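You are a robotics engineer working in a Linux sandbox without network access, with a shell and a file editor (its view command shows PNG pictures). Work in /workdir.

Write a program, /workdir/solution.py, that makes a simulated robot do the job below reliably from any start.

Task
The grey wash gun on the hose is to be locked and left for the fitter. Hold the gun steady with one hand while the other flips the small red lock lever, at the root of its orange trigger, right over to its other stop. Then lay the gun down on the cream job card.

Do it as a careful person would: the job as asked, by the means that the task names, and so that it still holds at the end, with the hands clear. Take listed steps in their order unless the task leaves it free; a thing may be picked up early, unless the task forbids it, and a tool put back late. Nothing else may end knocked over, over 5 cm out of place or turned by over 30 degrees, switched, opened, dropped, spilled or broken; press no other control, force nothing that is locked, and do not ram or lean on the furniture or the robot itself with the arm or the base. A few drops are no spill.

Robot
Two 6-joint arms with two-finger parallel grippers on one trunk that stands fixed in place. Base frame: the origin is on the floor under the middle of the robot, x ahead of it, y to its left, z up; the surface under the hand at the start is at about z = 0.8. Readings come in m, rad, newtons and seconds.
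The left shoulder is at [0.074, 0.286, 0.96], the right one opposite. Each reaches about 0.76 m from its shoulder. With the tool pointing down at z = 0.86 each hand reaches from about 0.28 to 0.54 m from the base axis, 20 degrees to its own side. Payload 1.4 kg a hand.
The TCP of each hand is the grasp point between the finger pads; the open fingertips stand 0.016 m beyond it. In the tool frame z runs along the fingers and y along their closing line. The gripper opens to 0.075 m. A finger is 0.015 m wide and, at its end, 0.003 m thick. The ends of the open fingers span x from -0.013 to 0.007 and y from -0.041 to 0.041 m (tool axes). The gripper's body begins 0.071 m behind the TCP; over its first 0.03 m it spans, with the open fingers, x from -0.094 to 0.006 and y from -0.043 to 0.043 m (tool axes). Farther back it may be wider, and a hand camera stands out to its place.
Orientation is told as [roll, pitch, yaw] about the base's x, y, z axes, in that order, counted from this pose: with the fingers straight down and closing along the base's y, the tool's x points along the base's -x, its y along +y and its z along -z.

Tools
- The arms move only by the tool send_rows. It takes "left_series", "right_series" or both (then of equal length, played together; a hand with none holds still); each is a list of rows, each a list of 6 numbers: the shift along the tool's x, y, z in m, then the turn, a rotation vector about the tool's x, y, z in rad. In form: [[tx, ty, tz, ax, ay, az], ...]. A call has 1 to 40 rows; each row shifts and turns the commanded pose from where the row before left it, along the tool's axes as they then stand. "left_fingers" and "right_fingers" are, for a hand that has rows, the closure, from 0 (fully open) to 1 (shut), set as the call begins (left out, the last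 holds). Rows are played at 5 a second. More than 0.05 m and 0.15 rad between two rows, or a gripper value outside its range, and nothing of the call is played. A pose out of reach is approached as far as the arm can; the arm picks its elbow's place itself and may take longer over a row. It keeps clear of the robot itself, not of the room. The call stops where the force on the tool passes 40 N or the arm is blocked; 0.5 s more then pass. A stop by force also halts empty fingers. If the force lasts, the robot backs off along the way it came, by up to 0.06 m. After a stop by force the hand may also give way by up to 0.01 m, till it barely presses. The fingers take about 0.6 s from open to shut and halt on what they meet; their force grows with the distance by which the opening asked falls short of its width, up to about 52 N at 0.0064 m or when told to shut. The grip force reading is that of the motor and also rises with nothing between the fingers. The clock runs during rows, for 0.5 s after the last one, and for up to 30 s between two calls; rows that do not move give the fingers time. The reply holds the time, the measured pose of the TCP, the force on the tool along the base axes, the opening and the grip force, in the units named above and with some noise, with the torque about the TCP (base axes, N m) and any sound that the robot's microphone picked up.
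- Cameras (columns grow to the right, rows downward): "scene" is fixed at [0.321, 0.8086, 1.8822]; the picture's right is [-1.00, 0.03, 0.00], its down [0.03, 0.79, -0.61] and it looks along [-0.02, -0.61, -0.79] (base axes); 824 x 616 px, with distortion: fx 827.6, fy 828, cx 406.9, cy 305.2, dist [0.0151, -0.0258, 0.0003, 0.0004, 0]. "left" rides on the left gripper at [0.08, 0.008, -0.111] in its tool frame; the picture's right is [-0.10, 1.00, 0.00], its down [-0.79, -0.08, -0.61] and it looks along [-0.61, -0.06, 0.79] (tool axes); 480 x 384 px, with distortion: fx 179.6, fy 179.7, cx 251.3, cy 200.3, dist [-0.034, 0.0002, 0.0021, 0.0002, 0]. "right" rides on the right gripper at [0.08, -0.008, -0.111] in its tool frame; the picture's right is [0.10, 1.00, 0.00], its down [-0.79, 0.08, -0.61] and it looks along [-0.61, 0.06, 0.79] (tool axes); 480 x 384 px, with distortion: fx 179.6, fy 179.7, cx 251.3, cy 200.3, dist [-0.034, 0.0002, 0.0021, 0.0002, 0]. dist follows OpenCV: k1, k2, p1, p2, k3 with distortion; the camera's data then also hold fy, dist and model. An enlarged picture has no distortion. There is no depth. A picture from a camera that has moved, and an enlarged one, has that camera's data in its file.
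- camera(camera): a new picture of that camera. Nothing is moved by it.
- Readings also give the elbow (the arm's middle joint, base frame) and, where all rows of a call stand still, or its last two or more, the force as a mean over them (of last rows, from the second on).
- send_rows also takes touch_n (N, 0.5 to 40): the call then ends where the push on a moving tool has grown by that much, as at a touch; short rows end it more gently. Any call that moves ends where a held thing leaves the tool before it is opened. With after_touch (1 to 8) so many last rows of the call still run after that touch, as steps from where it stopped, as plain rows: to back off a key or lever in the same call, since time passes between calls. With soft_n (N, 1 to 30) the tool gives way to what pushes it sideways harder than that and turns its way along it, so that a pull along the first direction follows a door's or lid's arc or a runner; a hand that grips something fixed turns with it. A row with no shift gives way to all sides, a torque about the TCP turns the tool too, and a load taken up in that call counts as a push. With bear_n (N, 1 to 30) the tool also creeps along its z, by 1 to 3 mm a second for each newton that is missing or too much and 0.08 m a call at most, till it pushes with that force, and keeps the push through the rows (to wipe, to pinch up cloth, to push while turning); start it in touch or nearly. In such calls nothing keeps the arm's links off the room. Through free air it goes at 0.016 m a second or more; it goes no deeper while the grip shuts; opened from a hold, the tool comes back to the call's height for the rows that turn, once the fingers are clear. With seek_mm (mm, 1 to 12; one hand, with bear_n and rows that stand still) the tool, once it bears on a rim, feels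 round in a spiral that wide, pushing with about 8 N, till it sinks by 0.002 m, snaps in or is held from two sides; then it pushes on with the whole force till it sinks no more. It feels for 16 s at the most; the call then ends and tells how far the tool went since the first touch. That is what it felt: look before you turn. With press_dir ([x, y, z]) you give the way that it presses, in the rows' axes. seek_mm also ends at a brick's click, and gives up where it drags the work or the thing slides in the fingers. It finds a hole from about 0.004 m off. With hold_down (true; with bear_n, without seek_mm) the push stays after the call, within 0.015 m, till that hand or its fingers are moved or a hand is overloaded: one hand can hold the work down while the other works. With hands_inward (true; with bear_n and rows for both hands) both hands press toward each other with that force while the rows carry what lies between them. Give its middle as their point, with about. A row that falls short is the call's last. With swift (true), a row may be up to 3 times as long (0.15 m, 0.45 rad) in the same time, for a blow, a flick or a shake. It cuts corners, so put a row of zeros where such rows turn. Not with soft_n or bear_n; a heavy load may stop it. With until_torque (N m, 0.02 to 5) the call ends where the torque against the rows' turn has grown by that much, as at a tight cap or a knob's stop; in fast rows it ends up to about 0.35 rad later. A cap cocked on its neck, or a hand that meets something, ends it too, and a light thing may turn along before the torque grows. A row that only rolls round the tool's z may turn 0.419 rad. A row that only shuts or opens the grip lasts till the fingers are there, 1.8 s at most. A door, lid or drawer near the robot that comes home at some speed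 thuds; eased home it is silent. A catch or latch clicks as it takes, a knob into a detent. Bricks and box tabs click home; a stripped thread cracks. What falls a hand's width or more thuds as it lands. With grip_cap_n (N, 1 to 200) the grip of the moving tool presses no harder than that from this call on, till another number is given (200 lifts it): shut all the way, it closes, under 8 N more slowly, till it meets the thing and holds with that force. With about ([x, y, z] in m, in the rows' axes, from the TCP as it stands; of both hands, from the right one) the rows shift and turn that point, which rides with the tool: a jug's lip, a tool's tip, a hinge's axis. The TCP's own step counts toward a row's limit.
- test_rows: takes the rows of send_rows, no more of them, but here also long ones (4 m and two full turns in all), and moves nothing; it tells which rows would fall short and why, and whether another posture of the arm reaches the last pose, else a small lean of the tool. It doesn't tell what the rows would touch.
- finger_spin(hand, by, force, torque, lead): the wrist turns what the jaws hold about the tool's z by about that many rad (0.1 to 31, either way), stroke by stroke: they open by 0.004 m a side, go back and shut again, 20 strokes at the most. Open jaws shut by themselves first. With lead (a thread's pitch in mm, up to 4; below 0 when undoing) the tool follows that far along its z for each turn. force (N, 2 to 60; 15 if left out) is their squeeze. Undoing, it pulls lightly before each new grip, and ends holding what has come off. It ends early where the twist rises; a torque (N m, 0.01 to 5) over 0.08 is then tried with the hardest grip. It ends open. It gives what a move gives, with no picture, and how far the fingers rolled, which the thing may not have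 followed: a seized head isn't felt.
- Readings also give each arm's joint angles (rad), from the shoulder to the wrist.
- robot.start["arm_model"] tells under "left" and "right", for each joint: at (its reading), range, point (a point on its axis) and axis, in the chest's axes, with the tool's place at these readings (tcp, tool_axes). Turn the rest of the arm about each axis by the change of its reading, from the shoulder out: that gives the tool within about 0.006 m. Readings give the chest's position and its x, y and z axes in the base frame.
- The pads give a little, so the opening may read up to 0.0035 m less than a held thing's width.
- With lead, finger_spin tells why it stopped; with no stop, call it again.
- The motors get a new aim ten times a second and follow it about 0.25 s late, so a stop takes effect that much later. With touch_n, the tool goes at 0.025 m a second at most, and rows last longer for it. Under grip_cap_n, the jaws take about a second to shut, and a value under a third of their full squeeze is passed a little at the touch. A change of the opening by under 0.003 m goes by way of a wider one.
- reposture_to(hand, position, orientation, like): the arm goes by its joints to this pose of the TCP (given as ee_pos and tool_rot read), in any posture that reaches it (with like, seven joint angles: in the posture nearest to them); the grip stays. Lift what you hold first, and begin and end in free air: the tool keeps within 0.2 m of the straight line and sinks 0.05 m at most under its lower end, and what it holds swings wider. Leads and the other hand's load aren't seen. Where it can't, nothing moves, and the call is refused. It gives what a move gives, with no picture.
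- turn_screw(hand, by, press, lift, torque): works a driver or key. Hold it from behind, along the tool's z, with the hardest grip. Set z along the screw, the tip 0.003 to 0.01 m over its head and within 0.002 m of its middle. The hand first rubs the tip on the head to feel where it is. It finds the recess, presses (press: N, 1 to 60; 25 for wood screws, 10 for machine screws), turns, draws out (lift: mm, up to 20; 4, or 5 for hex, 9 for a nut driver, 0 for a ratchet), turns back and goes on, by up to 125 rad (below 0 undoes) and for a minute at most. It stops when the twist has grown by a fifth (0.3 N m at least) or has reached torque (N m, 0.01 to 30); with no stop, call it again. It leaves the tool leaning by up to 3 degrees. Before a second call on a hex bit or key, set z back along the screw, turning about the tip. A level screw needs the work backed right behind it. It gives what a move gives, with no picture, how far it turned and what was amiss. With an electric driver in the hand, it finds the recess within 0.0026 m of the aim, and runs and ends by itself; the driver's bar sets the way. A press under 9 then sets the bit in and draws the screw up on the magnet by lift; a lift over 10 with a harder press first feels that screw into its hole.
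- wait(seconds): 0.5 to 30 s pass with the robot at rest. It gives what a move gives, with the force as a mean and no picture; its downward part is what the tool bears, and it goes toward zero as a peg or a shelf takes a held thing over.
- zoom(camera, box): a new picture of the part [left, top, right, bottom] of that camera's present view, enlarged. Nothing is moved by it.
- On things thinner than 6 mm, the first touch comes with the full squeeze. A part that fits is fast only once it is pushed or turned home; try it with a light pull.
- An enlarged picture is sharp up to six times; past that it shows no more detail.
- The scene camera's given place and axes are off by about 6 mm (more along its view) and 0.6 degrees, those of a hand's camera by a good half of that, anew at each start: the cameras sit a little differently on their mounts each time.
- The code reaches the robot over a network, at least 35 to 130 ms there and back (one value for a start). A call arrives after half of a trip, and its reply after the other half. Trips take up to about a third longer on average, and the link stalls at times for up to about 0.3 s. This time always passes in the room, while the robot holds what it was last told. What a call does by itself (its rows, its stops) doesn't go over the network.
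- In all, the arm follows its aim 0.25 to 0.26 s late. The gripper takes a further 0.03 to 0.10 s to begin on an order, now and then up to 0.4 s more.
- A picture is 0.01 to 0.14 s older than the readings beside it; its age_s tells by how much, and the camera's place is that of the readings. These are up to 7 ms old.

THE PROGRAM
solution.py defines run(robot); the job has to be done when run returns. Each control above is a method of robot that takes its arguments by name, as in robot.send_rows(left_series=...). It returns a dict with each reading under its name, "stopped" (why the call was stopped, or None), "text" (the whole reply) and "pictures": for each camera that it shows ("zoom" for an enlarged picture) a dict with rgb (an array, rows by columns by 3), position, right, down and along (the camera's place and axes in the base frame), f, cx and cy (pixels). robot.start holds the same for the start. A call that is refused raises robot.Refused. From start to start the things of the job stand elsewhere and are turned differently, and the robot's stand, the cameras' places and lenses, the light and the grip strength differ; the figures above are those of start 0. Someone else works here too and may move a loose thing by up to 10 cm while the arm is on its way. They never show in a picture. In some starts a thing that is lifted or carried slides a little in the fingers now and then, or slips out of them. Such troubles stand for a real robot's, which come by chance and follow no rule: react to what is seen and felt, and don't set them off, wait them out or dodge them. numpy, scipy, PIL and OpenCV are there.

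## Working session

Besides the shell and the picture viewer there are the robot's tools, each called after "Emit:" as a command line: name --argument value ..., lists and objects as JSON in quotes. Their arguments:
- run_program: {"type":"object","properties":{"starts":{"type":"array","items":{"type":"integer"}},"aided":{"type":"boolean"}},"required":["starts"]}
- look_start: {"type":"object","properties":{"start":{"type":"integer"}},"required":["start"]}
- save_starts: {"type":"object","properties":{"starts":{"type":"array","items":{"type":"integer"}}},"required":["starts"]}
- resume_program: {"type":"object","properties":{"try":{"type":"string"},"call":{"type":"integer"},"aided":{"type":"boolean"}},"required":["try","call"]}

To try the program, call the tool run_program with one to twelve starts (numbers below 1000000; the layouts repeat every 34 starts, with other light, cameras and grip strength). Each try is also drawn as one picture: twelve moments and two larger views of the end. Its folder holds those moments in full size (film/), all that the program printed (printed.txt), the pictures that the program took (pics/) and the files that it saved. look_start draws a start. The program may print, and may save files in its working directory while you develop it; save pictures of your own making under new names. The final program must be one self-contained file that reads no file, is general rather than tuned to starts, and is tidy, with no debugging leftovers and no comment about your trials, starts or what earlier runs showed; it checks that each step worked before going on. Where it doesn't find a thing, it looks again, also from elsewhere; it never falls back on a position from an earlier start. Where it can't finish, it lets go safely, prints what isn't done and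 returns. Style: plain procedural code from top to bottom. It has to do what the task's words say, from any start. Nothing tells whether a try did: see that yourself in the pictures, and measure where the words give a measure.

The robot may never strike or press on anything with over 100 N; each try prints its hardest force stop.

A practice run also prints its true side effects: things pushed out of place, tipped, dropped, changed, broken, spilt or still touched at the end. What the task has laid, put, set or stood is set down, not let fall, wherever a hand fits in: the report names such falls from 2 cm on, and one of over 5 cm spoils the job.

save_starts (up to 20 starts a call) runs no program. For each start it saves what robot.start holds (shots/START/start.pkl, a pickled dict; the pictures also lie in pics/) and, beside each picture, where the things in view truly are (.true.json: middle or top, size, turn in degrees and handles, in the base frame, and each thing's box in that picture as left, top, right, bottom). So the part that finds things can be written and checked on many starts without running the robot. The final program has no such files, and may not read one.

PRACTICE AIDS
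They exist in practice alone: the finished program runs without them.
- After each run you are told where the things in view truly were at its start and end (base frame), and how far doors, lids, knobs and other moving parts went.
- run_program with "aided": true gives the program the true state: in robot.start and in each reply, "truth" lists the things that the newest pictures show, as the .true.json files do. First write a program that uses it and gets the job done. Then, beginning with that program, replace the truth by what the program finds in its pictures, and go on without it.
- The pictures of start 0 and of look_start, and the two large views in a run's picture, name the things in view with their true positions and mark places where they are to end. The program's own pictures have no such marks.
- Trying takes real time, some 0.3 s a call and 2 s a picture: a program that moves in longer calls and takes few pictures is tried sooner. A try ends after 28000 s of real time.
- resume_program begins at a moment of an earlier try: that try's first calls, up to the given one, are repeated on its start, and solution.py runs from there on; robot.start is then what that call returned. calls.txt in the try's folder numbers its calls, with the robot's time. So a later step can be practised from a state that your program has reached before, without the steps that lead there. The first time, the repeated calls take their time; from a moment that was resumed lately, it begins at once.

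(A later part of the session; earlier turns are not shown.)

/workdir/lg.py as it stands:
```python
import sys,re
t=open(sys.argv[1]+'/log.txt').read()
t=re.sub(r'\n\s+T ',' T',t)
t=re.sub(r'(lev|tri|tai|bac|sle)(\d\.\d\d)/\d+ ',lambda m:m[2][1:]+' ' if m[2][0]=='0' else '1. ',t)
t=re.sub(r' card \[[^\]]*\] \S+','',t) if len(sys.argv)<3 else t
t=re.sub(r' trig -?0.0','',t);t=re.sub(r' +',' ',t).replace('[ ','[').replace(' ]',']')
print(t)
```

```bash
cd /workdir; python3 lg.py runs/012_start15 | cut -c1-260 | grep -n -m1 "out of reach"; python3 lg.py runs/012_start15 | cut -c1-230 | awk '/push_lever/{f=1} f' | sed -n 18,60p;  python3 lg.py runs/012_start2 x| cut -c1-230 | tail -32
```

```text
151: !! ["left hand out of reach, approached as far as the arm can: row 11 (row 11: the arm can't take that pose from this posture; short by 0.006 m and 0.0 rad)", 'stopped in row 12 (left hand): the held thing left the tool; the commanded pose is now the measured
 look42 right [340.7 -92.6 818.2] [-0.1 0. 5.8 29.9] .53 .91 .90 .69 .92 tip [11.9 -17.5 -5.6] att [-80. 27. 27.] T[349. -96. 812.] ax [0.01, 0.0] lock 30.0 yaw 3 foot 0.798
103.6 glide right [361.7 -107.2 805.8] err [0.3 -2.6 -1.7] F [1.5, -2.7, -1.8] w 0.0 
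 look43 right [340.6 -92.6 817.8] [-0.2 -0. 5.9 29.9] .58 .88 .91 .68 .93 tip [14. -18. -5.5] att [-80. 28. 26.] T[349. -96. 812.] ax [0.01, 0.0] lock 30.0 yaw 3 foot 0.798
106.8 glide right [345.8 -146.4 836.6] err [1.8 3.9 4.3] F [-0.3, 2.4, -1.2] w 0.0 
 look44 right [339.7 -94.2 818.8] [-0.1 0.4 5.4 29.9] .73 .94 .92 .67 .79 tip [-2.6 -48. 30.2] att [-79. 30. 27.] T[349. -96. 812.] ax [0.01, 0.0] lock 30.0 yaw 3 foot 0.798
108.7 glide right [336.8 -163.7 870.] err [-1.6 0.9 -1.4] F [-0.6, 1.2, -3.1] w 0.0 
108.7 > go_to_rest right
 follow scene [513.6 21.1] marks 304 T [349. -96. 812.] ax [0.01, 0.0] lock 30.0 yaw 3 foot 0.798
110.7 > carry left
113.3 glide left [392.1 -80.4 831.9] err [-0.9 2. -8.7] F [3.3, -0.7, -4.2] w 0.0477 
 look45 left [341.9 -100.5 829.7] [-0.9 -0.7 2.1 30.] .55 .75 .91 .86 .93 tip [49.2 20. -7.4] att [-11. 1. -25.] T[348. -94. 824.] ax [0.02, -0.01] lock 30.0 yaw 3 foot 0.808
114.7 glide left [391.2 -78.5 831.5] err [-0.2 0.2 -1.1] F [4.5, -3.7, -5.3] w 0.0477 
 look46 left [341.7 -100.6 836.9] [-0.8 -0.7 2.1 30.] .55 .80 .91 .85 .93 tip [49.2 20.4 -7.3] att [-10. 1. -25.] T[348. -94. 831.] ax [0.02, -0.01] lock 30.0 yaw 3 foot 0.815
 unreachable left_series left hand would fall short: row 3 (row 3: the arm can't take that pose from this posture; short by 0.018 m and 0.0 rad; no clear posture reaches the last pose from here; it does with the tool turned b
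 unreachable left_series left hand would fall short: row 3 (row 3: the arm can't take that pose from this posture; short by 0.016 m and 0.035 rad; no clear posture reaches the last pose from here; it does with the tool turned
 unreachable left_series left hand would fall short: row 3 (row 3: the arm can't take that pose from this posture; short by 0.027 m and 0.052 rad; no clear posture reaches the last pose from here; it does with the tool turned
 unreachable left_series left hand would fall short: row 3 (row 3: the arm can't take that pose from this posture; short by 0.015 m and 0.07 rad; no clear posture reaches the last pose from here; it does with the tool turned 
 unreachable left_series left hand would fall short: row 3 (row 3: the arm can't take that pose from this posture; short by 0.037 m and 0.175 rad; no clear posture reaches the last pose from here; it does with the tool turned
 unreachable left_series left hand would fall short: row 3 (row 3: the arm can't take that pose from this posture; short by 0.018 m and 0.0 rad; no clear posture reaches the last pose from here; it does with the tool turned b
 !! ["left hand out of reach, approached as far as the arm can: row 11 (row 11: the arm can't take that pose from this posture; short by 0.006 m and 0.0 rad)", 'stopped in row 12 (left hand): the held thing left the tool; the comm
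119.2 glide left [517.6 -73.3 831.5] err [-21.6 -14.3 12.2] F [1.3, -0.5, 0.0] w 0.0001 STOPPED
 FAILED carry
119.2 > let_go left
 !! ["left hand out of reach, approached as far as the arm can: row 3 (row 3: the arm can't take that pose from this posture; short by 0.007 m and 0.0 rad)"]
120.4 glide left [496. -87.6 870.] err [-2.6 2.4 -23.7] F [0.2, -0.8, -0.9] w 0.0001 STOPPED
 !! ["left hand out of reach, approached as far as the arm can: row 2 (row 2: the arm can't take that pose from this posture; short by 0.009 m and 0.0 rad)"]
121.5 glide left [493.4 -85.2 870.] err [-1.4 1.2 -26.4] F [-0.1, -0.7, -0.3] w 0.0001 STOPPED
 !! ["left hand out of reach, approached as far as the arm can: row 3 (row 3: the arm can't take that pose from this posture; short by 0.01 m and 0.0 rad)"]
122.6 glide left [492. -84. 870.] err [-1.8 2.7 -17.7] F [-1.8, 2.2, -0.8] w 0.0001 STOPPED
122.6 > go_to_rest left
 !! ["left hand out of reach, approached as far as the arm can: row 3 (row 3: the arm can't take that pose from this posture; short by 0.01 m and 0.0 rad)"]
123.8 glide left [490.2 -81.3 870.] err [-2.4 2.5 -20.8] F [1.3, -2.2, -1.2] w 0.0001 STOPPED
 !! ["left hand out of reach, approached as far as the arm can: row 3 (row 3: the arm can't take that pose from this posture; short by 0.011 m and 0.0 rad)"]
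125.0 glide left [487.8 -78.8 870.] err [0.1 0.1 -0.2] F [-4.5, 4.0, -0.1] w 0.0001 STOPPED
128.4 > go_to_rest right
128.4 > find_gun
 look47 scene [446.4 -85.4 810.5] [-0. 0.2 -7.5 30.] .47 .76 .67 .61 .59 T[435. -93. 812.] ax [0.01, 0.01] lock 30.0 yaw -7 foot 0.798
128.4 > go_to_rest left
128.4 > go_to_rest right
 unreachable left_series left hand would fall short: row 8, 9, 10 (row 8: the arm can't take that pose from this posture; short by 0.023 m and 0.0 rad; no clear posture reaches the last pose from here; it does with the tool t
128.4 > take right
128.4 > hover right
 look48 right [424.3 -97.6 817.6] [-1.3 2.1 -3.3 30.] .89 .86 .63 .84 .95 tip [61.9 27.6 63.] att [-14. 3. -27.] T[435. -93. 812.] ax [0.01, 0.01] lock 30.0 yaw -7 foot 0.798
83.7 glide right [340.7 -147. 870.] err [-3.8 -1.1 -3.5] F [-2.0, 1.9, -0.5] w 0.0 
83.7 > go_to_rest right
 follow scene [508.7 271.1] marks 305 T [350. -78. 812.] ax [0.01, 0.0] lock 30.0 yaw 5 foot 0.798 card [505. 274.] 18.0
85.9 > carry left
89.2 glide left [397. -48.7 825.2] err [-2.7 3. -12.6] F [4.0, -1.5, -5.6] w 0.0472 
 look32 left [344. -68.7 820.9] [2.7 3.4 2.5 30.] .52 .85 .93 .90 .89 tip [49.9 20.4 -6.1] att [-9. 0. -26.] T[347. -75. 820.] ax [0.02, -0.02] lock 30.0 yaw 5 foot 0.802 card [505. 274.] 18.0
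90.9 glide left [394.2 -45.6 825.3] err [0.3 -0.1 -1.] F [4.5, -3.3, -5.6] w 0.0472 
 look33 left [344. -69. 833.3] [2.7 3.5 2.3 30.] .50 .81 .91 .90 .93 tip [50.1 20.8 -6.9] att [-9. 0. -26.] T[347. -75. 832.] ax [0.03, -0.02] lock 30.0 yaw 5 foot 0.813 card [505. 274.] 18.0
96.5 glide left [514.1 177.3 824.4] err [-7.3 -12.7 -2.2] F [-8.7, 1.8, -2.7] w 0.0472 
 look34 left [454.9 146.6 833.8] [2.2 4.9 -2.8 30.] .59 .85 .93 .76 .93 tip [50. 20.1 -7.5] att [-10. 0. -26.] T[456. 141. 835.] ax [0.07, -0.02] lock 30.0 yaw -2 foot 0.81 card [505. 274.] 18.0
 follow scene [508.7 271.1] marks 305 T [456. 141. 835.] ax [0.07, -0.02] lock 30.0 yaw -2 foot 0.81 card [505. 274.] 18.0
 follow left [509.9 278.3] marks 305 T [456. 141. 835.] ax [0.07, -0.02] lock 30.0 yaw -2 foot 0.81 card [505. 274.] 18.0
96.5 > carry left
102.0 glide left [515.1 298.8 822.] err [-0.3 -4.1 -2.5] F [-1.8, -1.2, -3.4] w 0.0472 
 look35 left [463.6 274.5 831.4] [1.1 5.4 -0.1 30.] .59 .87 .93 .89 .92 tip [50.3 20.1 -7.2] att [-10. 0. -26.] T[465. 270. 832.] ax [0.08, -0.01] lock 30.0 yaw 2 foot 0.808 card [505. 274.] 18.0
102.0 > let_go left
102.0 > set_down left
104.1 glide left [514.7 294.8 796.6] err [3.7 0.2 9.6] F [0.4, -0.1, -1.6] w 0.0472 
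105.3 glide left [518.4 295. 796.6] err [2.9 -0.7 5.4] F [-1.2, -0.4, 1.9] w 0.0471 
106.5 glide left [521.2 294.3 796.6] err [0.2 -0.2 4.6] F [-1.7, -0.4, 4.2] w 0.0471 
106.5 > set_fingers left
 width 0.0573
111.0 glide left [521.1 293.6 870.] err [8.6 1. -4.3] F [0.1, 0.0, -2.1] w 0.0571 
111.0 > go_to_rest left
113.8 > find_gun
 look36 scene REJECTED [474.3 272.5 811.2] [0. 0.2 -8.5 30.] .38 .15 .05 .54 .07 T[474. 278. 812.] ax [0.01, 0.01] lock 30.0 yaw -18 foot 0.798 card [507. 274.] 7.0
 look37 left [472.3 277.5 804.4] [1.1 2.6 -19.3 30.] .81 .93 .71 .68 .72 tip [-151.2 -141.5 139.6] att [10. -0. -27.] T[474. 278. 812.] ax [0.01, 0.01] lock 30.0 yaw -18 foot 0.798 card [507. 274.] 7.0
 look38 scene [481.1 273.8 818.3] [-0.9 0.2 -17.9 30.] .37 .64 .65 .61 .61 T[474. 278. 812.] ax [0.01, 0.01] lock 30.0 yaw -18 foot 0.798 card [507. 274.] 7.0
 follow scene [514.1 269.7] marks 305 T [474. 278. 812.] ax [0.01, 0.01] lock 30.0 yaw -18 foot 0.798 card [507. 274.] 7.0
 off [-10.7 10.]
end 113.8
```

```bash
cd /workdir && wc -l main.py dbg.py && cat main.py
```

```text
  854 main.py
   81 dbg.py
  935 total
"""Lock the wash gun and lay it on the job card.

The left hand holds the gun by its tail while the shut right fingers push the red lever to its
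stop. The left hand then takes the gun by the grip and lays it on the card. The arms are soft and
their readings are off, so every close move is steered by fitting a model of the gun to the picture
of the hand's own camera.
"""
import cv2
import numpy as np
from scipy import fft, ndimage
from scipy.spatial import ConvexHull
from scipy.spatial.transform import Rotation

BENCH = 0.8
GUN_LEVEL = BENCH + 0.012

# The gun's frame (mm): origin on the lever's pivot at half thickness, x down the grip, y toward
# the tail, z up. Each part is a convex solid, mirrored in z. Parts with no colour only hide others.
GUN_PARTS = {
    'lever': ('red', [(5.6, 2.0, 4.6), (-1.4, -4.6, 6.7), (13.2, -23.4, 4.9), (16.3, -16.2, 4.6)]),
    'trigger': ('orange', [(16.1, -2.9, 3.5), (17.2, -12.8, 3.3), (56.0, -32.8, 3.5), (55.6, -25.8, 3.5)]),
    'tail': ('black', [(1.7, 67, 3), (8.4, 64.6, 2.3), (10.2, 54.5, 2.2), (-10.6, 49.3, 6.4), (-1.7, 65.1, 6.9),
                       (1.3, 64.6, 8.3), (7.1, 60.1, 6.7), (-3.7, 59.9, 8.7), (9.6, 48.8, 9), (-6, 42.6, 10.9),
                       (3, 48, 12), (8, 36, 11.5)]),
    'back': ('black', [(9.9, 49.5, 7.1), (37.5, 47.2, 5.7), (54.8, 41.8, 2.7), (71.3, 28.7, 4), (11, 45.3, 12.1),
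                       (37.3, 42.3, 12.1), (52.4, 36.4, 8.6), (62.5, 25.3, 6.7), (14.4, 35.1, 9.5), (40, 30, 10),
                       (62.2, 18.1, 4.5)]),
    'head': ('', [(-1, 30, 13), (-10, 16, 13), (-5, 2, 13), (6, 12, 13), (24, 13, 13), (24, 34, 13), (0, 35, 11),
                  (24, 37, 11)]),
    'grip': ('', [(24, 13, 13), (24, 34, 13), (44, 32, 13), (64, 25, 13), (64, 5, 13), (24, 37, 11), (44, 35, 11),
                  (22, 5, 5), (54, -1, 5)]),
    'neck': ('', [(-3, 42, 9), (-11, 44, 3), (-16, 20, 7), (0, 20, 10), (3, 36, 10)]),
}
# Round parts of the barrel: x, y and radius at either end.
GUN_TUBES = {
    'sleeve': ('black', [(-15.6, -12.7, 11.5), (-21.5, -39.0, 11.2)]),
    'collar': ('', [(-12.9, -0.9, 10.8), (-16.2, -15.3, 10.8)]),
    'nozzle': ('', [(-20.9, -36.4, 10.5), (-23.9, -49.5, 10.5)]),
}
GUN_CORNERS = np.array([(-28, -45, 0), (-10, 66, 0), (10, 66, 0), (70, 30, 0), (58, -33, 0)]) / 1000
GUN_MIDDLE = np.array([46, 0, 0]) / 1000
LEVER_PIVOT = np.array([1.1, -1.3, 0]) / 1000
LEVER_TRAVEL = np.radians(30)
LEVER_AT_STOP = np.radians(28)

# One finger of the shut gripper in the tool's frame (mm), and the point that is steered.
FINGER_PARTS = {
    'tip': [(6.2, 0, 15), (6.2, 1.6, 15), (-5.4, 0, 14.7), (-6, 1.8, 15), (6.5, 0, -12), (7, 6.1, -12.4),
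            (-30.4, 1.1, -12), (-33, 6.5, -12)],
    'root': [(6.5, 0, -12), (7, 6.1, -12.4), (-30.4, 1.1, -12), (-33, 6.5, -12), (6.5, 2, -50), (7.2, 23, -53),
             (-59.6, 1.4, -55), (-79.4, 26.7, -47)],
}
TIP = np.array([0, 0, 0.015])
FULL_OPENING = 0.075
DOWN = np.diag([-1.0, 1.0, -1.0])

# The card's print as boxes (mm from its middle, along and across the lines) with their ink cover.
CARD_PRINT = [(-54, -19, 20, 32, 0.5), (-12, 30, 20, 32, 0.5), (37, 54, 20, 32, 0.4), (-54, 0, 6, 13, 0.4),
              (9, 54, 6, 13, 0.4), (-16, 16, -6, 2, 0.4), (-61, 61, 17, 18, 0.5), (-61, 61, 34, 35, 0.5),
              (-61, 61, -35, -34, 0.5), (-61, -60, -35, 35, 0.5), (60, 61, -35, 35, 0.5)]
CARD_HALF = (0.062, 0.037)
CARD_AREA = np.array([(0.15, -0.35), (0.72, 0.65)])
CELL = 0.0025

# The joints that move, and how far friction makes each trail its command (rad).
JOINTS = [0, 1, 3, 4, 5, 6]
PLAY = np.array([2.6, 9.4, 6.4, 5.1, 6.0, 3.8]) / 1000

# A hand's work in the gun's frame: fingertip and way back from there (mm), attitude (degrees), opening (m).
ON_GRIP = dict(tip=(49, 23, -8.3), back=(0, -0.08, 1), attitude=(-10, -25, 0), opening=0.060)
AT_LEVER = dict(tip=(7.5, -33, -4), back=(-0.43, -0.64, 1), attitude=(-80, 27, 28), opening=0.0)
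LEVER_PATH = [(9, -26, -4), (12, -21, -4), (13.5, -17, -4)]
GRIP_WIDTH = (0.038, 0.056)
LIFT = 0.022

# Where each hand waits and turns, in front of its shoulder and clear of the cabinet door.
REST = {'left': np.array([0.29, 0.19, 0.95]), 'right': np.array([0.28, -0.26, 0.95])}

state = {}


# ---------------------------------------------------------------- geometry

def mm(values):
    return np.array(values, float) / 1000


def about_z(angle):
    return Rotation.from_euler('z', angle).as_matrix()


def turn_between(first, second):
    return Rotation.from_matrix(second @ first.T).as_rotvec()


def attitude(heading, lean, side):
    """Tool axes: the gripper's body points to heading and the hand leans that way and sideways."""
    return Rotation.from_euler('ZXY', [heading, side, lean], degrees=True).as_matrix() @ DOWN


def frame_of(pose):
    """A pose is x, y, z, two tilts and the yaw; that of the gun ends with the lever's angle."""
    return pose[:3], Rotation.from_rotvec([pose[3], pose[4], 0]).as_matrix() @ about_z(pose[5])


def lying_flat(gun):
    return np.r_[gun[:2], GUN_LEVEL, 0, 0, gun[5:]]


def gun_point(gun, points):
    origin, axes = frame_of(gun)
    return origin + points @ axes.T


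def placed(pose, parts):
    origin, axes = frame_of(pose)
    return {name: (colour, corners @ axes.T + origin) for name, (colour, corners) in parts.items()}


def gun_shape(gun):
    parts = {name: (colour, np.vstack([mm(half), mm(half) * [1, 1, -1]]))
             for name, (colour, half) in GUN_PARTS.items()}
    parts['lever'] = ('red', (parts['lever'][1] - LEVER_PIVOT) @ about_z(gun[6]).T + LEVER_PIVOT)
    around = np.arange(16) * np.pi / 8
    for name, (colour, ends) in GUN_TUBES.items():
        ends = mm(ends)
        way = (ends[1, :2] - ends[0, :2]) / np.linalg.norm(ends[1, :2] - ends[0, :2])
        ring = np.c_[-way[1] * np.cos(around), way[0] * np.cos(around), np.sin(around)]
        parts[name] = (colour, np.vstack([[x, y, 0] + radius * ring for x, y, radius in ends]))
    return placed(gun, parts)


def finger_shape(mount, width):
    return placed(mount, {(name, side): ('black', (mm(corners) + [0, width / 2, 0]) * [1, side, 1])
                          for name, corners in FINGER_PARTS.items() for side in (1, -1)})


def project(picture, points):
    ray = np.asarray(points, float) - picture['position']
    depth = np.maximum(ray @ picture['along'], 1e-3)
    x, y = ray @ picture['right'] / depth, ray @ picture['down'] / depth
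    if 'dist' in picture:
        k1, k2, p1, p2, k3 = picture['dist']
        r = np.minimum(x * x + y * y, 6)
        radial = 1 + k1 * r + k2 * r ** 2 + k3 * r ** 3
        x, y = (x * radial + 2 * p1 * x * y + p2 * (r + 2 * x * x),
                y * radial + p1 * (r + 2 * y * y) + 2 * p2 * x * y)
    return np.stack([picture['cx'] + picture['f'] * x, picture['cy'] + picture.get('fy', picture['f']) * y], -1)


def on_level(picture, pixel, z):
    lens = np.array([[picture['f'], 0, picture['cx']], [0, picture.get('fy', picture['f']), picture['cy']], [0, 0, 1]])
    distortion = np.array(picture.get('dist', np.zeros(5)), float)
    x, y = cv2.undistortPoints(np.array([[pixel]], float), lens, distortion)[0, 0]
    ray = picture['along'] + x * picture['right'] + y * picture['down']
    return picture['position'] + ray * (z - picture['position'][2]) / ray[2]


def seen_from(picture, origin, axes):
    """The same picture with its camera told in another frame."""
    moved = dict(picture, position=axes.T @ (picture['position'] - origin))
    for key in ('right', 'down', 'along'):
        moved[key] = axes.T @ picture[key]
    return moved


# ---------------------------------------------------------------- pictures

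def ramp(value, zero, one):
    return np.clip((value - zero) / (one - zero), 0, 1)


def blur(image, sigma):
    return cv2.GaussianBlur(image, (0, 0), sigma)


def colour_maps(picture):
    image = blur(picture['rgb'].astype(np.float32), 0.8)
    grey = image.mean(2)
    white = np.median(image[grey >= np.percentile(grey, 60)], axis=0)
    r, g, b = np.moveaxis(image / np.maximum(white, 1), 2, 0)
    vivid = ramp((r - b) / (r + b + 0.12), 0.15, 0.4)
    hue = (g - b) / np.maximum(r - b, 0.02)
    return {'red': vivid * ramp(hue, 0.27, 0.13),
            'orange': vivid * ramp(hue, 0.15, 0.29) * ramp(hue, 0.8, 0.65),
            'black': ramp(np.maximum(r, g), 0.55, 0.15) * (1 - vivid)}


def hidden(eye, points, faces):
    """Which of the points lie behind the convex solid with these faces."""
    at_eye = faces[:, :3] @ eye + faces[:, 3]
    slope = (points - eye) @ faces[:, :3].T
    cut = -at_eye / np.where(np.abs(slope) < 1e-12, 1e-12, slope)
    return np.where(slope < 0, cut, 0).max(1) < np.minimum(np.where(slope > 0, cut, 1).min(1), 0.995)


def outlines(picture, parts, screens):
    """Visible points on the outline of each coloured part, as weights of the part's corners."""
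    eye, size = picture['position'], np.array(picture['rgb'].shape[1::-1])
    faces = {name: ConvexHull(corners).equations for name, (_, corners) in parts.items()}
    screens = [ConvexHull(corners).equations for corners in screens]
    found = []
    for name, (colour, corners) in parts.items():
        if not colour or ((corners - eye) @ picture['along']).min() < 0.01:
            continue
        pixels = project(picture, corners)
        first = ConvexHull(pixels).vertices
        second = np.roll(first, -1)
        counts = np.minimum(np.linalg.norm(pixels[second] - pixels[first], axis=1) / 4 + 0.5, 150).astype(int)
        share = np.concatenate([(np.arange(n) + 0.5) / max(n, 1) for n in counts])[:, None]
        first, second = np.repeat(first, counts), np.repeat(second, counts)
        mix = np.eye(len(corners))[first] * (1 - share) + np.eye(len(corners))[second] * share
        points, along = mix @ corners, pixels[second] - pixels[first]
        at, normal = project(picture, points), along[:, ::-1] * [1, -1] / np.linalg.norm(along, axis=1)[:, None]
        visible = (at > 4).all(1) & (at < size - 5).all(1)
        for other, (other_colour, _) in parts.items():
            if other != name:
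                visible &= ~hidden(eye, points + (points - eye) * (other_colour == colour), faces[other])
        for screen in screens:
            visible &= ~hidden(eye, points, screen)
        if visible.any():
            found.append(dict(name=name, colour=colour, mix=mix[visible], at=at[visible], normal=normal[visible]))
    return found


def nearest_edges(maps, line, reach):
    """For each outline point, where its colour ends across the outline, and how clearly."""
    steps = np.arange(-reach - 4, reach + 4.01, 0.5)
    probes = line['at'][:, None] + steps[None, :, None] * line['normal'][:, None]
    profile = ndimage.map_coordinates(maps[line['colour']], [probes[..., 1], probes[..., 0]], order=1, mode='nearest')
    fall = -5 * ndimage.gaussian_filter1d(profile, 2.0, axis=1, order=1)
    best = (fall * np.exp(-0.5 * (steps / reach) ** 2) * (np.abs(steps) <= reach)).argmax(1)
    return line['at'] + steps[best, None] * line['normal'], ramp(fall[np.arange(len(best)), best], 0.1, 0.35)


def fit_shape(picture, maps, shape, pose, prior, spread, screens=()):
    """Move the pose till the shape's outlines lie on edges. Gives it and each part's matches."""
    for reach in (24, 16, 12, 8, 6, 4, 3, 3):
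        lines = outlines(picture, shape(pose), screens)
        if not lines:
            return pose, {}
        edges, clarity = map(np.concatenate, zip(*[nearest_edges(maps, line, reach) for line in lines]))
        normals = np.vstack([line['normal'] for line in lines])
        misses = []
        for nudge in np.vstack([np.zeros(len(pose)), 1e-5 * np.eye(len(pose))]):
            parts = shape(pose + nudge)
            points = np.vstack([line['mix'] @ parts[line['name']][1] for line in lines])
            misses.append(((project(picture, points) - edges) * normals).sum(1))
        miss, slope = misses[0], (np.array(misses[1:]) - misses[0]).T / 1e-5
        step = np.zeros(len(pose))
        for _ in range(4):
            weight = clarity / (1 + (3 * (miss + slope @ step) / reach) ** 2) / reach ** 2
            step = -np.linalg.solve(slope.T @ (weight[:, None] * slope) + np.diag(1 / spread ** 2),
                                    slope.T @ (weight * miss) + (pose - prior) / spread ** 2)
        pose = pose + step
    matches = np.split(clarity * (np.abs(miss + slope @ step) < 2.5), np.cumsum([len(line['at']) for line in lines]))
    return pose, {line['name']: match for line, match in zip(lines, matches)}


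def slide_onto_gun(picture, maps, gun, screens):
    """Shift the guess across the picture to where its outlines enclose the right colours."""
    shifts = np.arange(-120, 121, 3)
    score = np.zeros((len(shifts), len(shifts)))
    for line in outlines(picture, gun_shape(gun), screens):
        colour = blur(maps[line['colour']], 3) * (1 if line['colour'] == 'black' else 2)
        for sign in (1, -1):
            at = line['at'] - sign * 4 * line['normal']
            columns = np.clip(at[:, 0, None, None] + shifts[None, None, :], 0, colour.shape[1] - 1).astype(int)
            rows = np.clip(at[:, 1, None, None] + shifts[None, :, None], 0, colour.shape[0] - 1).astype(int)
            score += sign * colour[rows, columns].sum(0)
    down, right = shifts[list(np.unravel_index(score.argmax(), score.shape))]
    scale = (gun[:3] - picture['position']) @ picture['along'] / picture['f']
    return np.r_[gun[:3] + scale * (right * picture['right'] + down * picture['down']), gun[3:]]


def spot_gun(picture):
    """A rough pose from a red and an orange patch of the right sizes, side by side, or None."""
    maps, patches = colour_maps(picture), {}
    for colour in ('red', 'orange'):
        _, _, stats, middles = cv2.connectedComponentsWithStats((maps[colour] > 0.5).astype(np.uint8))
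        patches[colour] = [(on_level(picture, middle, GUN_LEVEL), area)
                           for middle, area in zip(middles[1:], stats[1:, 4]) if area >= 4]
    best, gun = 14, None
    for lever, red in patches['red']:
        pixel = (np.linalg.norm(lever - picture['position']) / picture['f']) ** 2
        for trigger, orange in patches['orange']:
            cost = (((np.linalg.norm(trigger - lever) - 0.028) / 0.008) ** 2
                    + (np.log(red * pixel / 250e-6) / 0.6) ** 2 + (np.log(orange * pixel / 380e-6) / 0.6) ** 2)
            if cost < best and 0.15 < lever[0] < 0.8 and abs(lever[1]) < 0.7:
                yaw = np.arctan2(trigger[1] - lever[1], trigger[0] - lever[0]) + 0.33 + 0.3 * state['lever']
                origin = lever - about_z(yaw + state['lever']) @ mm((8, -9, 0))
                best, gun = cost, np.r_[origin, 0, 0, yaw, state['lever']]
    return gun


def card_pattern(yaw):
    sheet = np.zeros((165, 165, 2), np.float32)
    sheet[82 - 68:82 + 68, 82 - 43:82 + 43, 1] = 1
    for u0, u1, v0, v1, cover in CARD_PRINT:
        sheet[82 + u0:82 + u1, 82 + v0:82 + v1, 0] = cover
< truncated lines 305-495 >
...sits a little off its given place."""
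    origin, axes = tool_frame(hand)
    width = opening(hand)
    tips = np.array([(0.006, side * 0.04, z) for side in (1, -1) for z in (0.015, -0.012)]) @ axes.T + origin
    picture = seen_from(close_view(hand, tips, 0.012), origin, axes)
    return fit_shape(picture, colour_maps(picture), lambda mount: finger_shape(mount, width), np.zeros(6),
                     np.zeros(6), np.array([0.003] * 3 + [0.006] * 3))[0]


def finger_screens(name):
    if name == 'scene':
        return []
    origin, axes = tool_frame(name)
    grow = mm([(x, y, z) for x in (-1.2, 1.2) for y in (-1.2, 1.2) for z in (-1.2, 1.2)])
    return [(corners[:, None] + grow).reshape(-1, 3) @ axes.T + origin
            for _, corners in finger_shape(state['mount'][name], opening(name)).values()]


def tip_on_gun(hand, gun):
    """The true fingertip and tool axes in the frame of the gun as this hand's camera saw it."""
    origin, axes = tool_frame(hand)
    shift, turn = frame_of(state['mount'][hand])
    pivot, gun_axes = frame_of(gun)
    return gun_axes.T @ (origin + axes @ (shift + turn @ TIP) - pivot), gun_axes.T @ axes @ turn


def fit_gun(name, guess, margin=0.02, lever_spread=0.002):
    """The gun's pose near a guess, from an enlarged picture of this camera, or None."""
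    picture = close_view(name, gun_point(guess, GUN_CORNERS), margin)
    maps, screens = colour_maps(picture), finger_screens(name)
    spread = (0.03, 0.03, 0.006, 0.02, 0.02, 0.3) if name == 'scene' else (0.02, 0.02, 0.012, 0.06, 0.06, 0.15)
    guess = slide_onto_gun(picture, maps, guess, screens)
    prior = guess if name in state['held'] else lying_flat(guess)
    gun, matches = fit_shape(picture, maps, gun_shape, guess, prior, np.r_[spread, lever_spread], screens)
    telling = np.concatenate([matches.get(part, []) for part in ('lever', 'trigger', 'sleeve')])
    return gun if len(telling) >= 30 and telling.mean() > 0.45 else None


def see_gun(name, guess=None):
    """The gun as this camera sees it, near the guess or else anywhere in its view, or None."""
    gun = None if guess is None else fit_gun(name, guess)
    if gun is None:
        guess = spot_gun(whole_view(name))
        gun = None if guess is None else fit_gun(name, guess)
    return gun


def lookouts():
    """Names one camera after another, moving the free hands to other places in between."""
    yield from ('scene', 'left', 'right')
    for hand, tip in (('left', (0.30, 0.30, 0.97)), ('right', (0.27, -0.30, 0.97)), ('left', (0.36, 0.12, 0.95)),
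                      ('left', (0.40, 0.36, 0.95)), ('right', (0.33, -0.16, 0.95))):
        go_to_rest(hand, attitude(0, -10, 0))
        send(hand, [(np.array(tip), attitude(0, -10, 0))])
        yield from ('scene', hand)
        go_to_rest(hand)


def find_gun():
    for name in lookouts():
        gun = see_gun(name)
        if gun is not None:
            camera = camera_of(name)
            return lying_flat(np.r_[on_level(camera, project(camera, gun[:3]), GUN_LEVEL), gun[3:]])
    raise RuntimeError('the wash gun was not found')


def marks_around(name, pose, half):
    origin, axes = frame_of(pose)
    return bench_marks(seen_from(close_view(name, origin[None], 1.1 * half), origin, axes), half)


def find_card():
    """The card's middle. Also notes the marks of its print, by which it is known when half hidden."""
    for name in lookouts():
        score, card = match_card(whole_view(name), finger_screens(name))
        if score > 0.66:
            places, looks = marks_around(name, card, 0.085)
            inside = (np.abs(places) < CARD_HALF).all(1)
            state['print'] = places[inside], looks[inside]
            return card[:2]
    raise RuntimeError('the job card was not found')


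def follow_card(name, pose):
    """The card's middle as this camera sees it near a pose that lies on the bench, or None."""
    (print_places, print_looks), (places, looks) = state['print'], marks_around(name, pose, 0.19)
    if min(len(print_looks), len(looks)) < 7:
        return None
    pairs = np.array([(best.queryIdx, best.trainIdx) for best, second in cv2.BFMatcher().knnMatch(print_looks, looks, 2)
                      if best.distance < 0.8 * second.distance])
    if len(pairs) < 7:
        return None
    move, agreeing = cv2.estimateAffinePartial2D(1000 * print_places[pairs[:, 0]], 1000 * places[pairs[:, 1]],
                                                 ransacReprojThreshold=2)
    if move is None or agreeing.sum() < 7 or abs(np.hypot(*move[0, :2]) - 1) > 0.15:
        return None
    return gun_point(pose, mm([*move[:, 2], 0]))[:2]


# ---------------------------------------------------------------- handling the gun

def on_the_way(work, height):
    """The point (mm) of the way to this work that lies so high over the gun's middle plane."""
    return np.add(work['tip'], np.multiply(work['back'], height - work['tip'][2]))


def pose_at(gun, work, height):
    return gun_point(lying_flat(gun), mm(on_the_way(work, height))), about_z(gun[5]) @ attitude(*work['attitude'])


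def can_take(hand, gun):
    """Whether the hand reaches the gun's grip with something to spare."""
    tip, axes = pose_at(gun, ON_GRIP, 60)
    outward = (tip - REST[hand]) * [1, 1, 0]
    tip = tip + 0.02 * outward / np.linalg.norm(outward)
    return reachable(hand, [(REST[hand], axes), (tip, axes), (tip - [0, 0, 0.06], axes)])


def steer(hand, gun, points, work, step=0.01):
    """Glide the true fingertip through points (mm) of the gun, which this hand has just seen."""
    (tip, axes), (true_tip, true_axes), yaw = read_pose(hand), tip_on_gun(hand, gun), about_z(gun[5])
    return glide(hand, tip + (mm(points) - true_tip) @ yaw.T,
                 yaw @ attitude(*work['attitude']) @ true_axes.T @ yaw.T @ axes, step)


def hover(hand, gun, work):
    """Bring the hand over its work, following a gun that was moved. Gives the gun as seen, or None."""
    for _ in range(3):
        target = pose_at(gun, work, 60)
        if not reachable(hand, [target]):
            go_to_rest(hand, target[1])
        if not reachable(hand, [target]) or not send(hand, [target], width=work['opening']):
            return None
        seen = see_gun(hand, gun)
        if seen is None or (np.linalg.norm(seen[:2] - gun[:2]) < 0.04 and abs(seen[5] - gun[5]) < 0.25):
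            return seen
        gun = seen
    return None


def close_in(hand, gun, work):
    """Lower the fingertips into the narrow place at this work, by stages that are each checked."""
    for height, tolerance in ((26, (3, 2, 5)), (9, (3, 2.2, 4)), (work['tip'][2], (3.5, 2.5, 1.8))):
        point, miss = on_the_way(work, height), np.full(3, np.inf)
        for _ in range(5):
            if gun is None or not steer(hand, gun, point, work, 0.007):
                return None
            gun = fit_gun(hand, gun, 0.012)
            if gun is None:
                return None
            before, miss = miss, 1000 * tip_on_gun(hand, gun)[0] - point
            if (np.abs(miss) < tolerance).all():
                break
            if miss[2] > tolerance[2] and abs(before[2] - miss[2]) < 0.7:
                return None
        else:
            return None
    return gun


def still_holds(hand):
    return hand in state['held'] and GRIP_WIDTH[0] < opening(hand) < GRIP_WIDTH[1]


def held_gun(hand):
    """The pose of the gun in this hand, from where the hand's camera last saw it."""
    gun, (tip, axes) = state['held'][hand]
    new_tip, new_axes = read_pose(hand)
    turn = turn_between(axes, new_axes)[2]
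    return np.r_[new_tip + about_z(turn) @ (gun[:3] - tip), gun[3:5], gun[5] + turn, state['lever']]


def height_held(hand):
    return held_gun(hand)[2] - state['lying'][hand][2]


def check_hold(hand):
    """Whether the gun is still in the fingers. Notes how it now sits there."""
    gun = fit_gun(hand, held_gun(hand)) if still_holds(hand) else None
    if gun is not None:
        state['held'][hand] = gun, read_pose(hand)
    return still_holds(hand)


def take(hand, gun):
    """Close the hand on the gun's grip. False if that failed; the hand is then open and raised."""
    gun = close_in(hand, hover(hand, gun, ON_GRIP), ON_GRIP)
    if gun is not None:
        state['held'][hand] = gun, read_pose(hand)
        set_fingers(hand, 0)
        if check_hold(hand):
            state['lying'][hand] = held_gun(hand)
            return True
    let_go(hand)
    return False


def carry(hand, place):
    """Lift the gun a little and take its middle level to this place. False if it did not get there."""
    for _ in range(2):
        short = LIFT - height_held(hand)
        if short > 0.005 and not (glide(hand, read_pose(hand)[0] + [0, 0, short], step=0.006) and check_hold(hand)):
            return False
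    gun, (tip, axes) = held_gun(hand), read_pose(hand)
    for yaw in (0, -0.3, 0.3, -0.6, 0.6, 0):
        turn = about_z(yaw - gun[5])
        goal = np.r_[place + (turn @ (tip - gun_point(gun, GUN_MIDDLE)))[:2], tip[2] + LIFT - height_held(hand)]
        if reachable(hand, [(goal, turn @ axes)]):
            break
    return glide(hand, goal, turn @ axes, 0.012) and check_hold(hand)


def set_down(hand):
    """Lower the held gun till the bench takes it."""
    for _ in range(4):
        tip, height = read_pose(hand)[0], height_held(hand)
        if not still_holds(hand) or height < -0.001:
            return
        glide(hand, tip - [0, 0, height + 0.003], step=0.005)
        if height_held(hand) > height - 0.0015:
            return


def let_go(hand):
    """Set down what the hand holds, open and rise."""
    if still_holds(hand) and hand in state['lying']:
        set_down(hand)
    if state['held'].pop(hand, None) is not None and opening(hand) > 0.02:
        set_fingers(hand, opening(hand) + 0.010)
    rise(hand)


def push_lever(gun):
    """Push the lever over with the shut right fingers. True if it is then seen at its stop."""
    gun = close_in('right', hover('right', gun, AT_LEVER), AT_LEVER)
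    if gun is None or not still_holds('left'):
        return False
    for point in LEVER_PATH + [np.add(LEVER_PATH[-1], (0.5, 1.5, 0))] * 2:
        before = gun[6]
        seen = fit_gun('right', gun, 0.012, 0.3) if steer('right', gun, point, AT_LEVER, 0.003) else None
        if seen is None:
            break
        gun = seen
        state['lever'] = np.clip(gun[6], 0, LEVER_TRAVEL)
        if gun[6] > LEVER_AT_STOP and gun[6] - before < np.radians(1):
            break
    steer('right', gun, [AT_LEVER['tip'], on_the_way(AT_LEVER, 27)], AT_LEVER, 0.006)
    gun = fit_gun('right', gun, 0.012, 0.3)
    if gun is None:
        return False
    state['lever'] = np.clip(gun[6], 0, LEVER_TRAVEL)
    return gun[6] > LEVER_AT_STOP


# ---------------------------------------------------------------- the job

def working_place(gun, card):
    """Where both hands reach the gun's middle: short of the card and drawn back from the door."""
    return np.array([max(0.38, gun[0] - 0.085), np.clip(card[1] - 0.14, -0.10, -0.07)])


def hold_gun(place):
    """Get the gun into the left hand. Where that cannot reach it, the right hand brings it nearer."""
    for _ in range(10):
        if still_holds('left'):
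            return
        let_go('left')
        clear_view()
        gun = find_gun()
        clear_view()
        if can_take('left', gun) or not can_take('right', gun):
            take('left', gun)
        elif take('right', gun):
            carry('right', place)
            let_go('right')
    if not still_holds('left'):
        raise RuntimeError('the wash gun could not be gripped')


def clear_view():
    go_to_rest('left')
    go_to_rest('right')


def lock_gun(place):
    """Hold the gun at the working place with the left hand and flip its lever with the right."""
    for _ in range(8):
        hold_gun(place)
        gun = held_gun('left')
        if np.linalg.norm(gun_point(gun, GUN_MIDDLE)[:2] - place) > 0.03 or abs(gun[5]) > 0.15:
            if not carry('left', place):
                continue
            set_down('left')
        go_to_rest('right', attitude(*AT_LEVER['attitude']))
        if check_hold('left'):
            locked = push_lever(held_gun('left'))
            rise('right', read_pose('right')[1][:, 2])
            go_to_rest('right')
            if locked:
                state['lever'] = LEVER_TRAVEL
                return
    raise RuntimeError('the lock lever was not brought to its stop')


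def card_from_gun(gun):
    """The way from the lying gun's middle to that of the card, or None if too little of the card shows."""
    for name in ('scene', 'left'):
        seen = see_gun(name, gun)
        card = None if seen is None else follow_card(name, seen)
        if card is not None:
            return card - gun_point(seen, GUN_MIDDLE)[:2]
    return None


def lay_on_card(place, card):
    """Carry the gun to the card, which is looked for again on the way, and lay it down there."""
    for _ in range(8):
        hold_gun(place)
        seen = follow_card('scene', np.r_[card, GUN_LEVEL, 0, 0, 0])
        card = card if seen is None else seen
        if not carry('left', card - [0, 0.115]):
            continue
        seen = follow_card('scene', np.r_[card, GUN_LEVEL, 0, 0, 0])
        card = card if seen is None else seen
        ahead = gun_point(held_gun('left'), GUN_MIDDLE)[:2] + [0, 0.08]
        seen = follow_card('left', on_bench_below('left', ahead))
        if not carry('left', card if seen is None else seen):
            continue
        let_go('left')
        go_to_rest('left')
        gun = find_gun()
        middle, off = gun_point(gun, GUN_MIDDLE)[:2], card_from_gun(gun)
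        card = card if off is None else middle + off
        if np.linalg.norm(card - middle) < (0.04 if off is None else 0.022):
            return gun
    raise RuntimeError('the gun does not lie on the job card')


def on_bench_below(hand, place):
    """A pose on the bench at this place, sloped as the carrying hand's camera sees the bench."""
    gun = held_gun(hand)
    below = np.r_[gun[:2], state['lying'][hand][2:5], 0]
    return np.r_[gun_point(below, np.r_[place - gun[:2], 0]), below[3:]]


def run(robot):
    state.clear()
    state.update({'robot': robot, 'reading': robot.start, 'lever': 0.0, 'held': {}, 'lying': {},
                  'slack': {}, 'mount': {}, 'lens': {'scene': robot.start['pictures']['scene']}})
    for hand in ('left', 'right'):
        state['slack'][hand] = np.zeros(6)
        state['lens'][hand] = seen_from(robot.start['pictures'][hand], *tool_frame(hand))
        state['mount'][hand] = find_mount(hand)
    try:
        gun = find_gun()
        card = find_card()
        place = working_place(gun, card)
        lock_gun(place)
        lay_on_card(place, card)
    except (RuntimeError, robot.Refused) as trouble:
        print('Not done:', trouble)
        for hand in ('right', 'left'):
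            let_go(hand)
```

```bash
cd /workdir && cat dbg.py && cat lg.py && cat ed.py && cat mk.sh && ls
```

```text
# ================= debug wrappers (practice only)
import os
np.set_printoptions(precision=1,suppress=True,linewidth=170)
D={'n':0,'last':{}}
def _truth():
    T={t['name']:t for t in D['last'].get('truth',[])}
    o=''
    if 'trigger lock' in T:
        l=T['trigger lock'];o+=f"T {np.array(l['pivot'])*1000} ax {l['axis'][:2]} lock {l['now']}"
        if 'wash gun trigger' in T:
            t=T['wash gun trigger'];o+=f" trig {t['now']}"
        if 'wash gun' in T:
            g=T['wash gun'];d=np.subtract(g['centre'],l['pivot']);o+=f" yaw {np.degrees(np.arctan2(d[1],d[0]))+8.5:.0f} foot {g['foot_top_z'][0]}"
    if 'job card' in T: o+=f" card {np.array(T['job card']['centre'][:2])*1000} {T['job card']['yaw']}"
    return o
class Spy:
    def __init__(s,r): s.r=r;s.start=r.start;s.Refused=r.Refused
    def __getattr__(s,k):
        f=getattr(s.r,k)
        def g(**a):
            r=f(**a)
            if 'truth' in r and k in('zoom','camera'): D['last']=r
            if k=='send_rows':
                extra=[l for l in r['text'].split('\n') if not l.startswith(('left_','right_','chest','clock','left joints','right joints','stops so'))]
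                if extra: print('   !!',extra)
            if k=='test_rows' and 'fall short' in r['text']: print('   unreachable',list(a)[0],r['text'][:200].replace('\n',' '))
            return r
        return g
_fit_shape=fit_shape
def fit_shape(picture,maps,shape,pose,prior,spread,screens=()):
    out=_fit_shape(picture,maps,shape,pose,prior,spread,screens);D['fit']=(picture,out,shape,screens)
    return out
_fit_gun=fit_gun
def fit_gun(name,guess,*a,**k):
    out=_fit_gun(name,guess,*a,**k);p,(x,m),shape,screens=D['fit'];D['n']+=1
    im=(255*(p['rgb'][:,:,::-1]/255.)**0.7).astype(np.uint8).copy()
    for o in outlines(p,shape(x),screens):
        for q in o['at']: cv2.circle(im,(int(round(q[0])),int(round(q[1]))),1,(0,255,0),-1)
    cv2.imwrite(f"fit{D['n']:02d}_{name}.jpg",im)
    import pickle
    pickle.dump(dict(p={k_:(cv2.imencode('.png',v)[1] if k_=='rgb' else v) for k_,v in p.items()},x=x,screens=screens,truth=D['last'].get('truth'),name=name,ok=out is not None,tip=None if name=='scene' else tip_on_gun(name,x),holding=list(state['held'])),open(f"fit{D['n']:02d}.pkl",'wb'))
    s=f"   look{D['n']} {name} {'' if out is not None else 'REJECTED'} {x[:3]*1000} {np.degrees(x[3:])} "+' '.join(f"{k_[:3]}{v.mean():.2f}/{len(v)}" for k_,v in m.items())
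    if name!='scene':
        a,A=tip_on_gun(name,x);s+=f" tip {a*1000} att {Rotation.from_matrix(A@DOWN).as_euler('ZXY',degrees=True).round()}"
    print(s);print('        ',_truth())
    return out
_match_card=match_card
def match_card(picture,*a,**k):
    out=_match_card(picture,*a,**k);print(f"   card {out[0]:.2f}",None if out[1] is None else (out[1][:2]*1000,np.degrees(out[1][5])),_truth())
    return out
_glide=glide
def glide(hand,tips,axes=None,step=0.01):
    ok=_glide(hand,tips,axes,step);m,M=read_pose(hand);r=state['reading'];p=np.atleast_2d(tips)[-1]
    print(f"{r['clock']:.1f} glide {hand} {p*1000} err {(m-p)*1000} F {r[hand+'_wrist_force']} w {r[hand+'_gripper_width']} {'' if ok else 'STOPPED'}")
    return ok
def _say(f):
    def g(*a,**k):
        print(f"{state['reading']['clock']:.1f} > {f.__name__}",*[x for x in a if isinstance(x,str)]);out=f(*a,**k)
        if f.__name__ in('take','push_lever','carry','hover','close_in') and (out is None or out is False): print('   FAILED',f.__name__)
        if f.__name__=='set_fingers': print('   width',opening(a[0]))
        return out
    return g
for _n in('take','let_go','carry','push_lever','hover','close_in','set_down','go_to_rest','set_fingers','find_gun','find_card'): globals()[_n]=_say(globals()[_n])
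_follow_card=follow_card
def follow_card(name,pose):
    out=_follow_card(name,pose);print('   follow',name,None if out is None else out*1000,'marks',len(state['print'][0]),_truth());return out
_card_from_gun=card_from_gun
def card_from_gun(gun):
    out=_card_from_gun(gun);print('   off',None if out is None else out*1000);return out
_run=run
def run(robot):
    _run(Spy(robot));print('end',state['reading']['clock'])
    import sys
    open('log.txt','w').write(''.join(LOG))
LOG=[]
_print=print
def print(*a):
    t=' '.join(map(str,a));LOG.append(t+'\n')
    if t.startswith(('Not done','   FAILED','   !!','end','   off')) or 'REJECTED' in t: _print(t[:150])
import sys,re
t=open(sys.argv[1]+'/log.txt').read()
t=re.sub(r'\n\s+T ',' T',t)
t=re.sub(r'(lev|tri|tai|bac|sle)(\d\.\d\d)/\d+ ',lambda m:m[2][1:]+' ' if m[2][0]=='0' else '1. ',t)
t=re.sub(r' card \[[^\]]*\] \S+','',t) if len(sys.argv)<3 else t
t=re.sub(r' trig -?0.0','',t);t=re.sub(r' +',' ',t).replace('[ ','[').replace(' ]',']')
print(t)
class Ed:
    def __init__(s,f='main.py'): s.f=f;s.s=open(f).read()
    def rep(s,a,b):
        assert s.s.count(a)==1,(s.s.count(a),a)
        s.s=s.s.replace(a,b)
    def cut(s,a,b,new):
        i=s.s.index(a);j=s.s.index(b,i) if b else len(s.s);s.s=s.s[:i]+new+s.s[j:]
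    def save(s): open(s.f,'w').write(s.s)
cat main.py dbg.py > solution.py; python3 -m py_compile solution.py
__pycache__
ba.py
baf.py
bal.py
base.py
card.py
clash.py
dbg.py
ed.py
exp.py
fm.py
kv.py
lg.py
lib.py
main.py
main_tail.py
mk.sh
model.pkl
mont.py
mot.py
pics
runs
shots
solution.py
start0
summ.py
t.py
v
vis.py
zm.py
```

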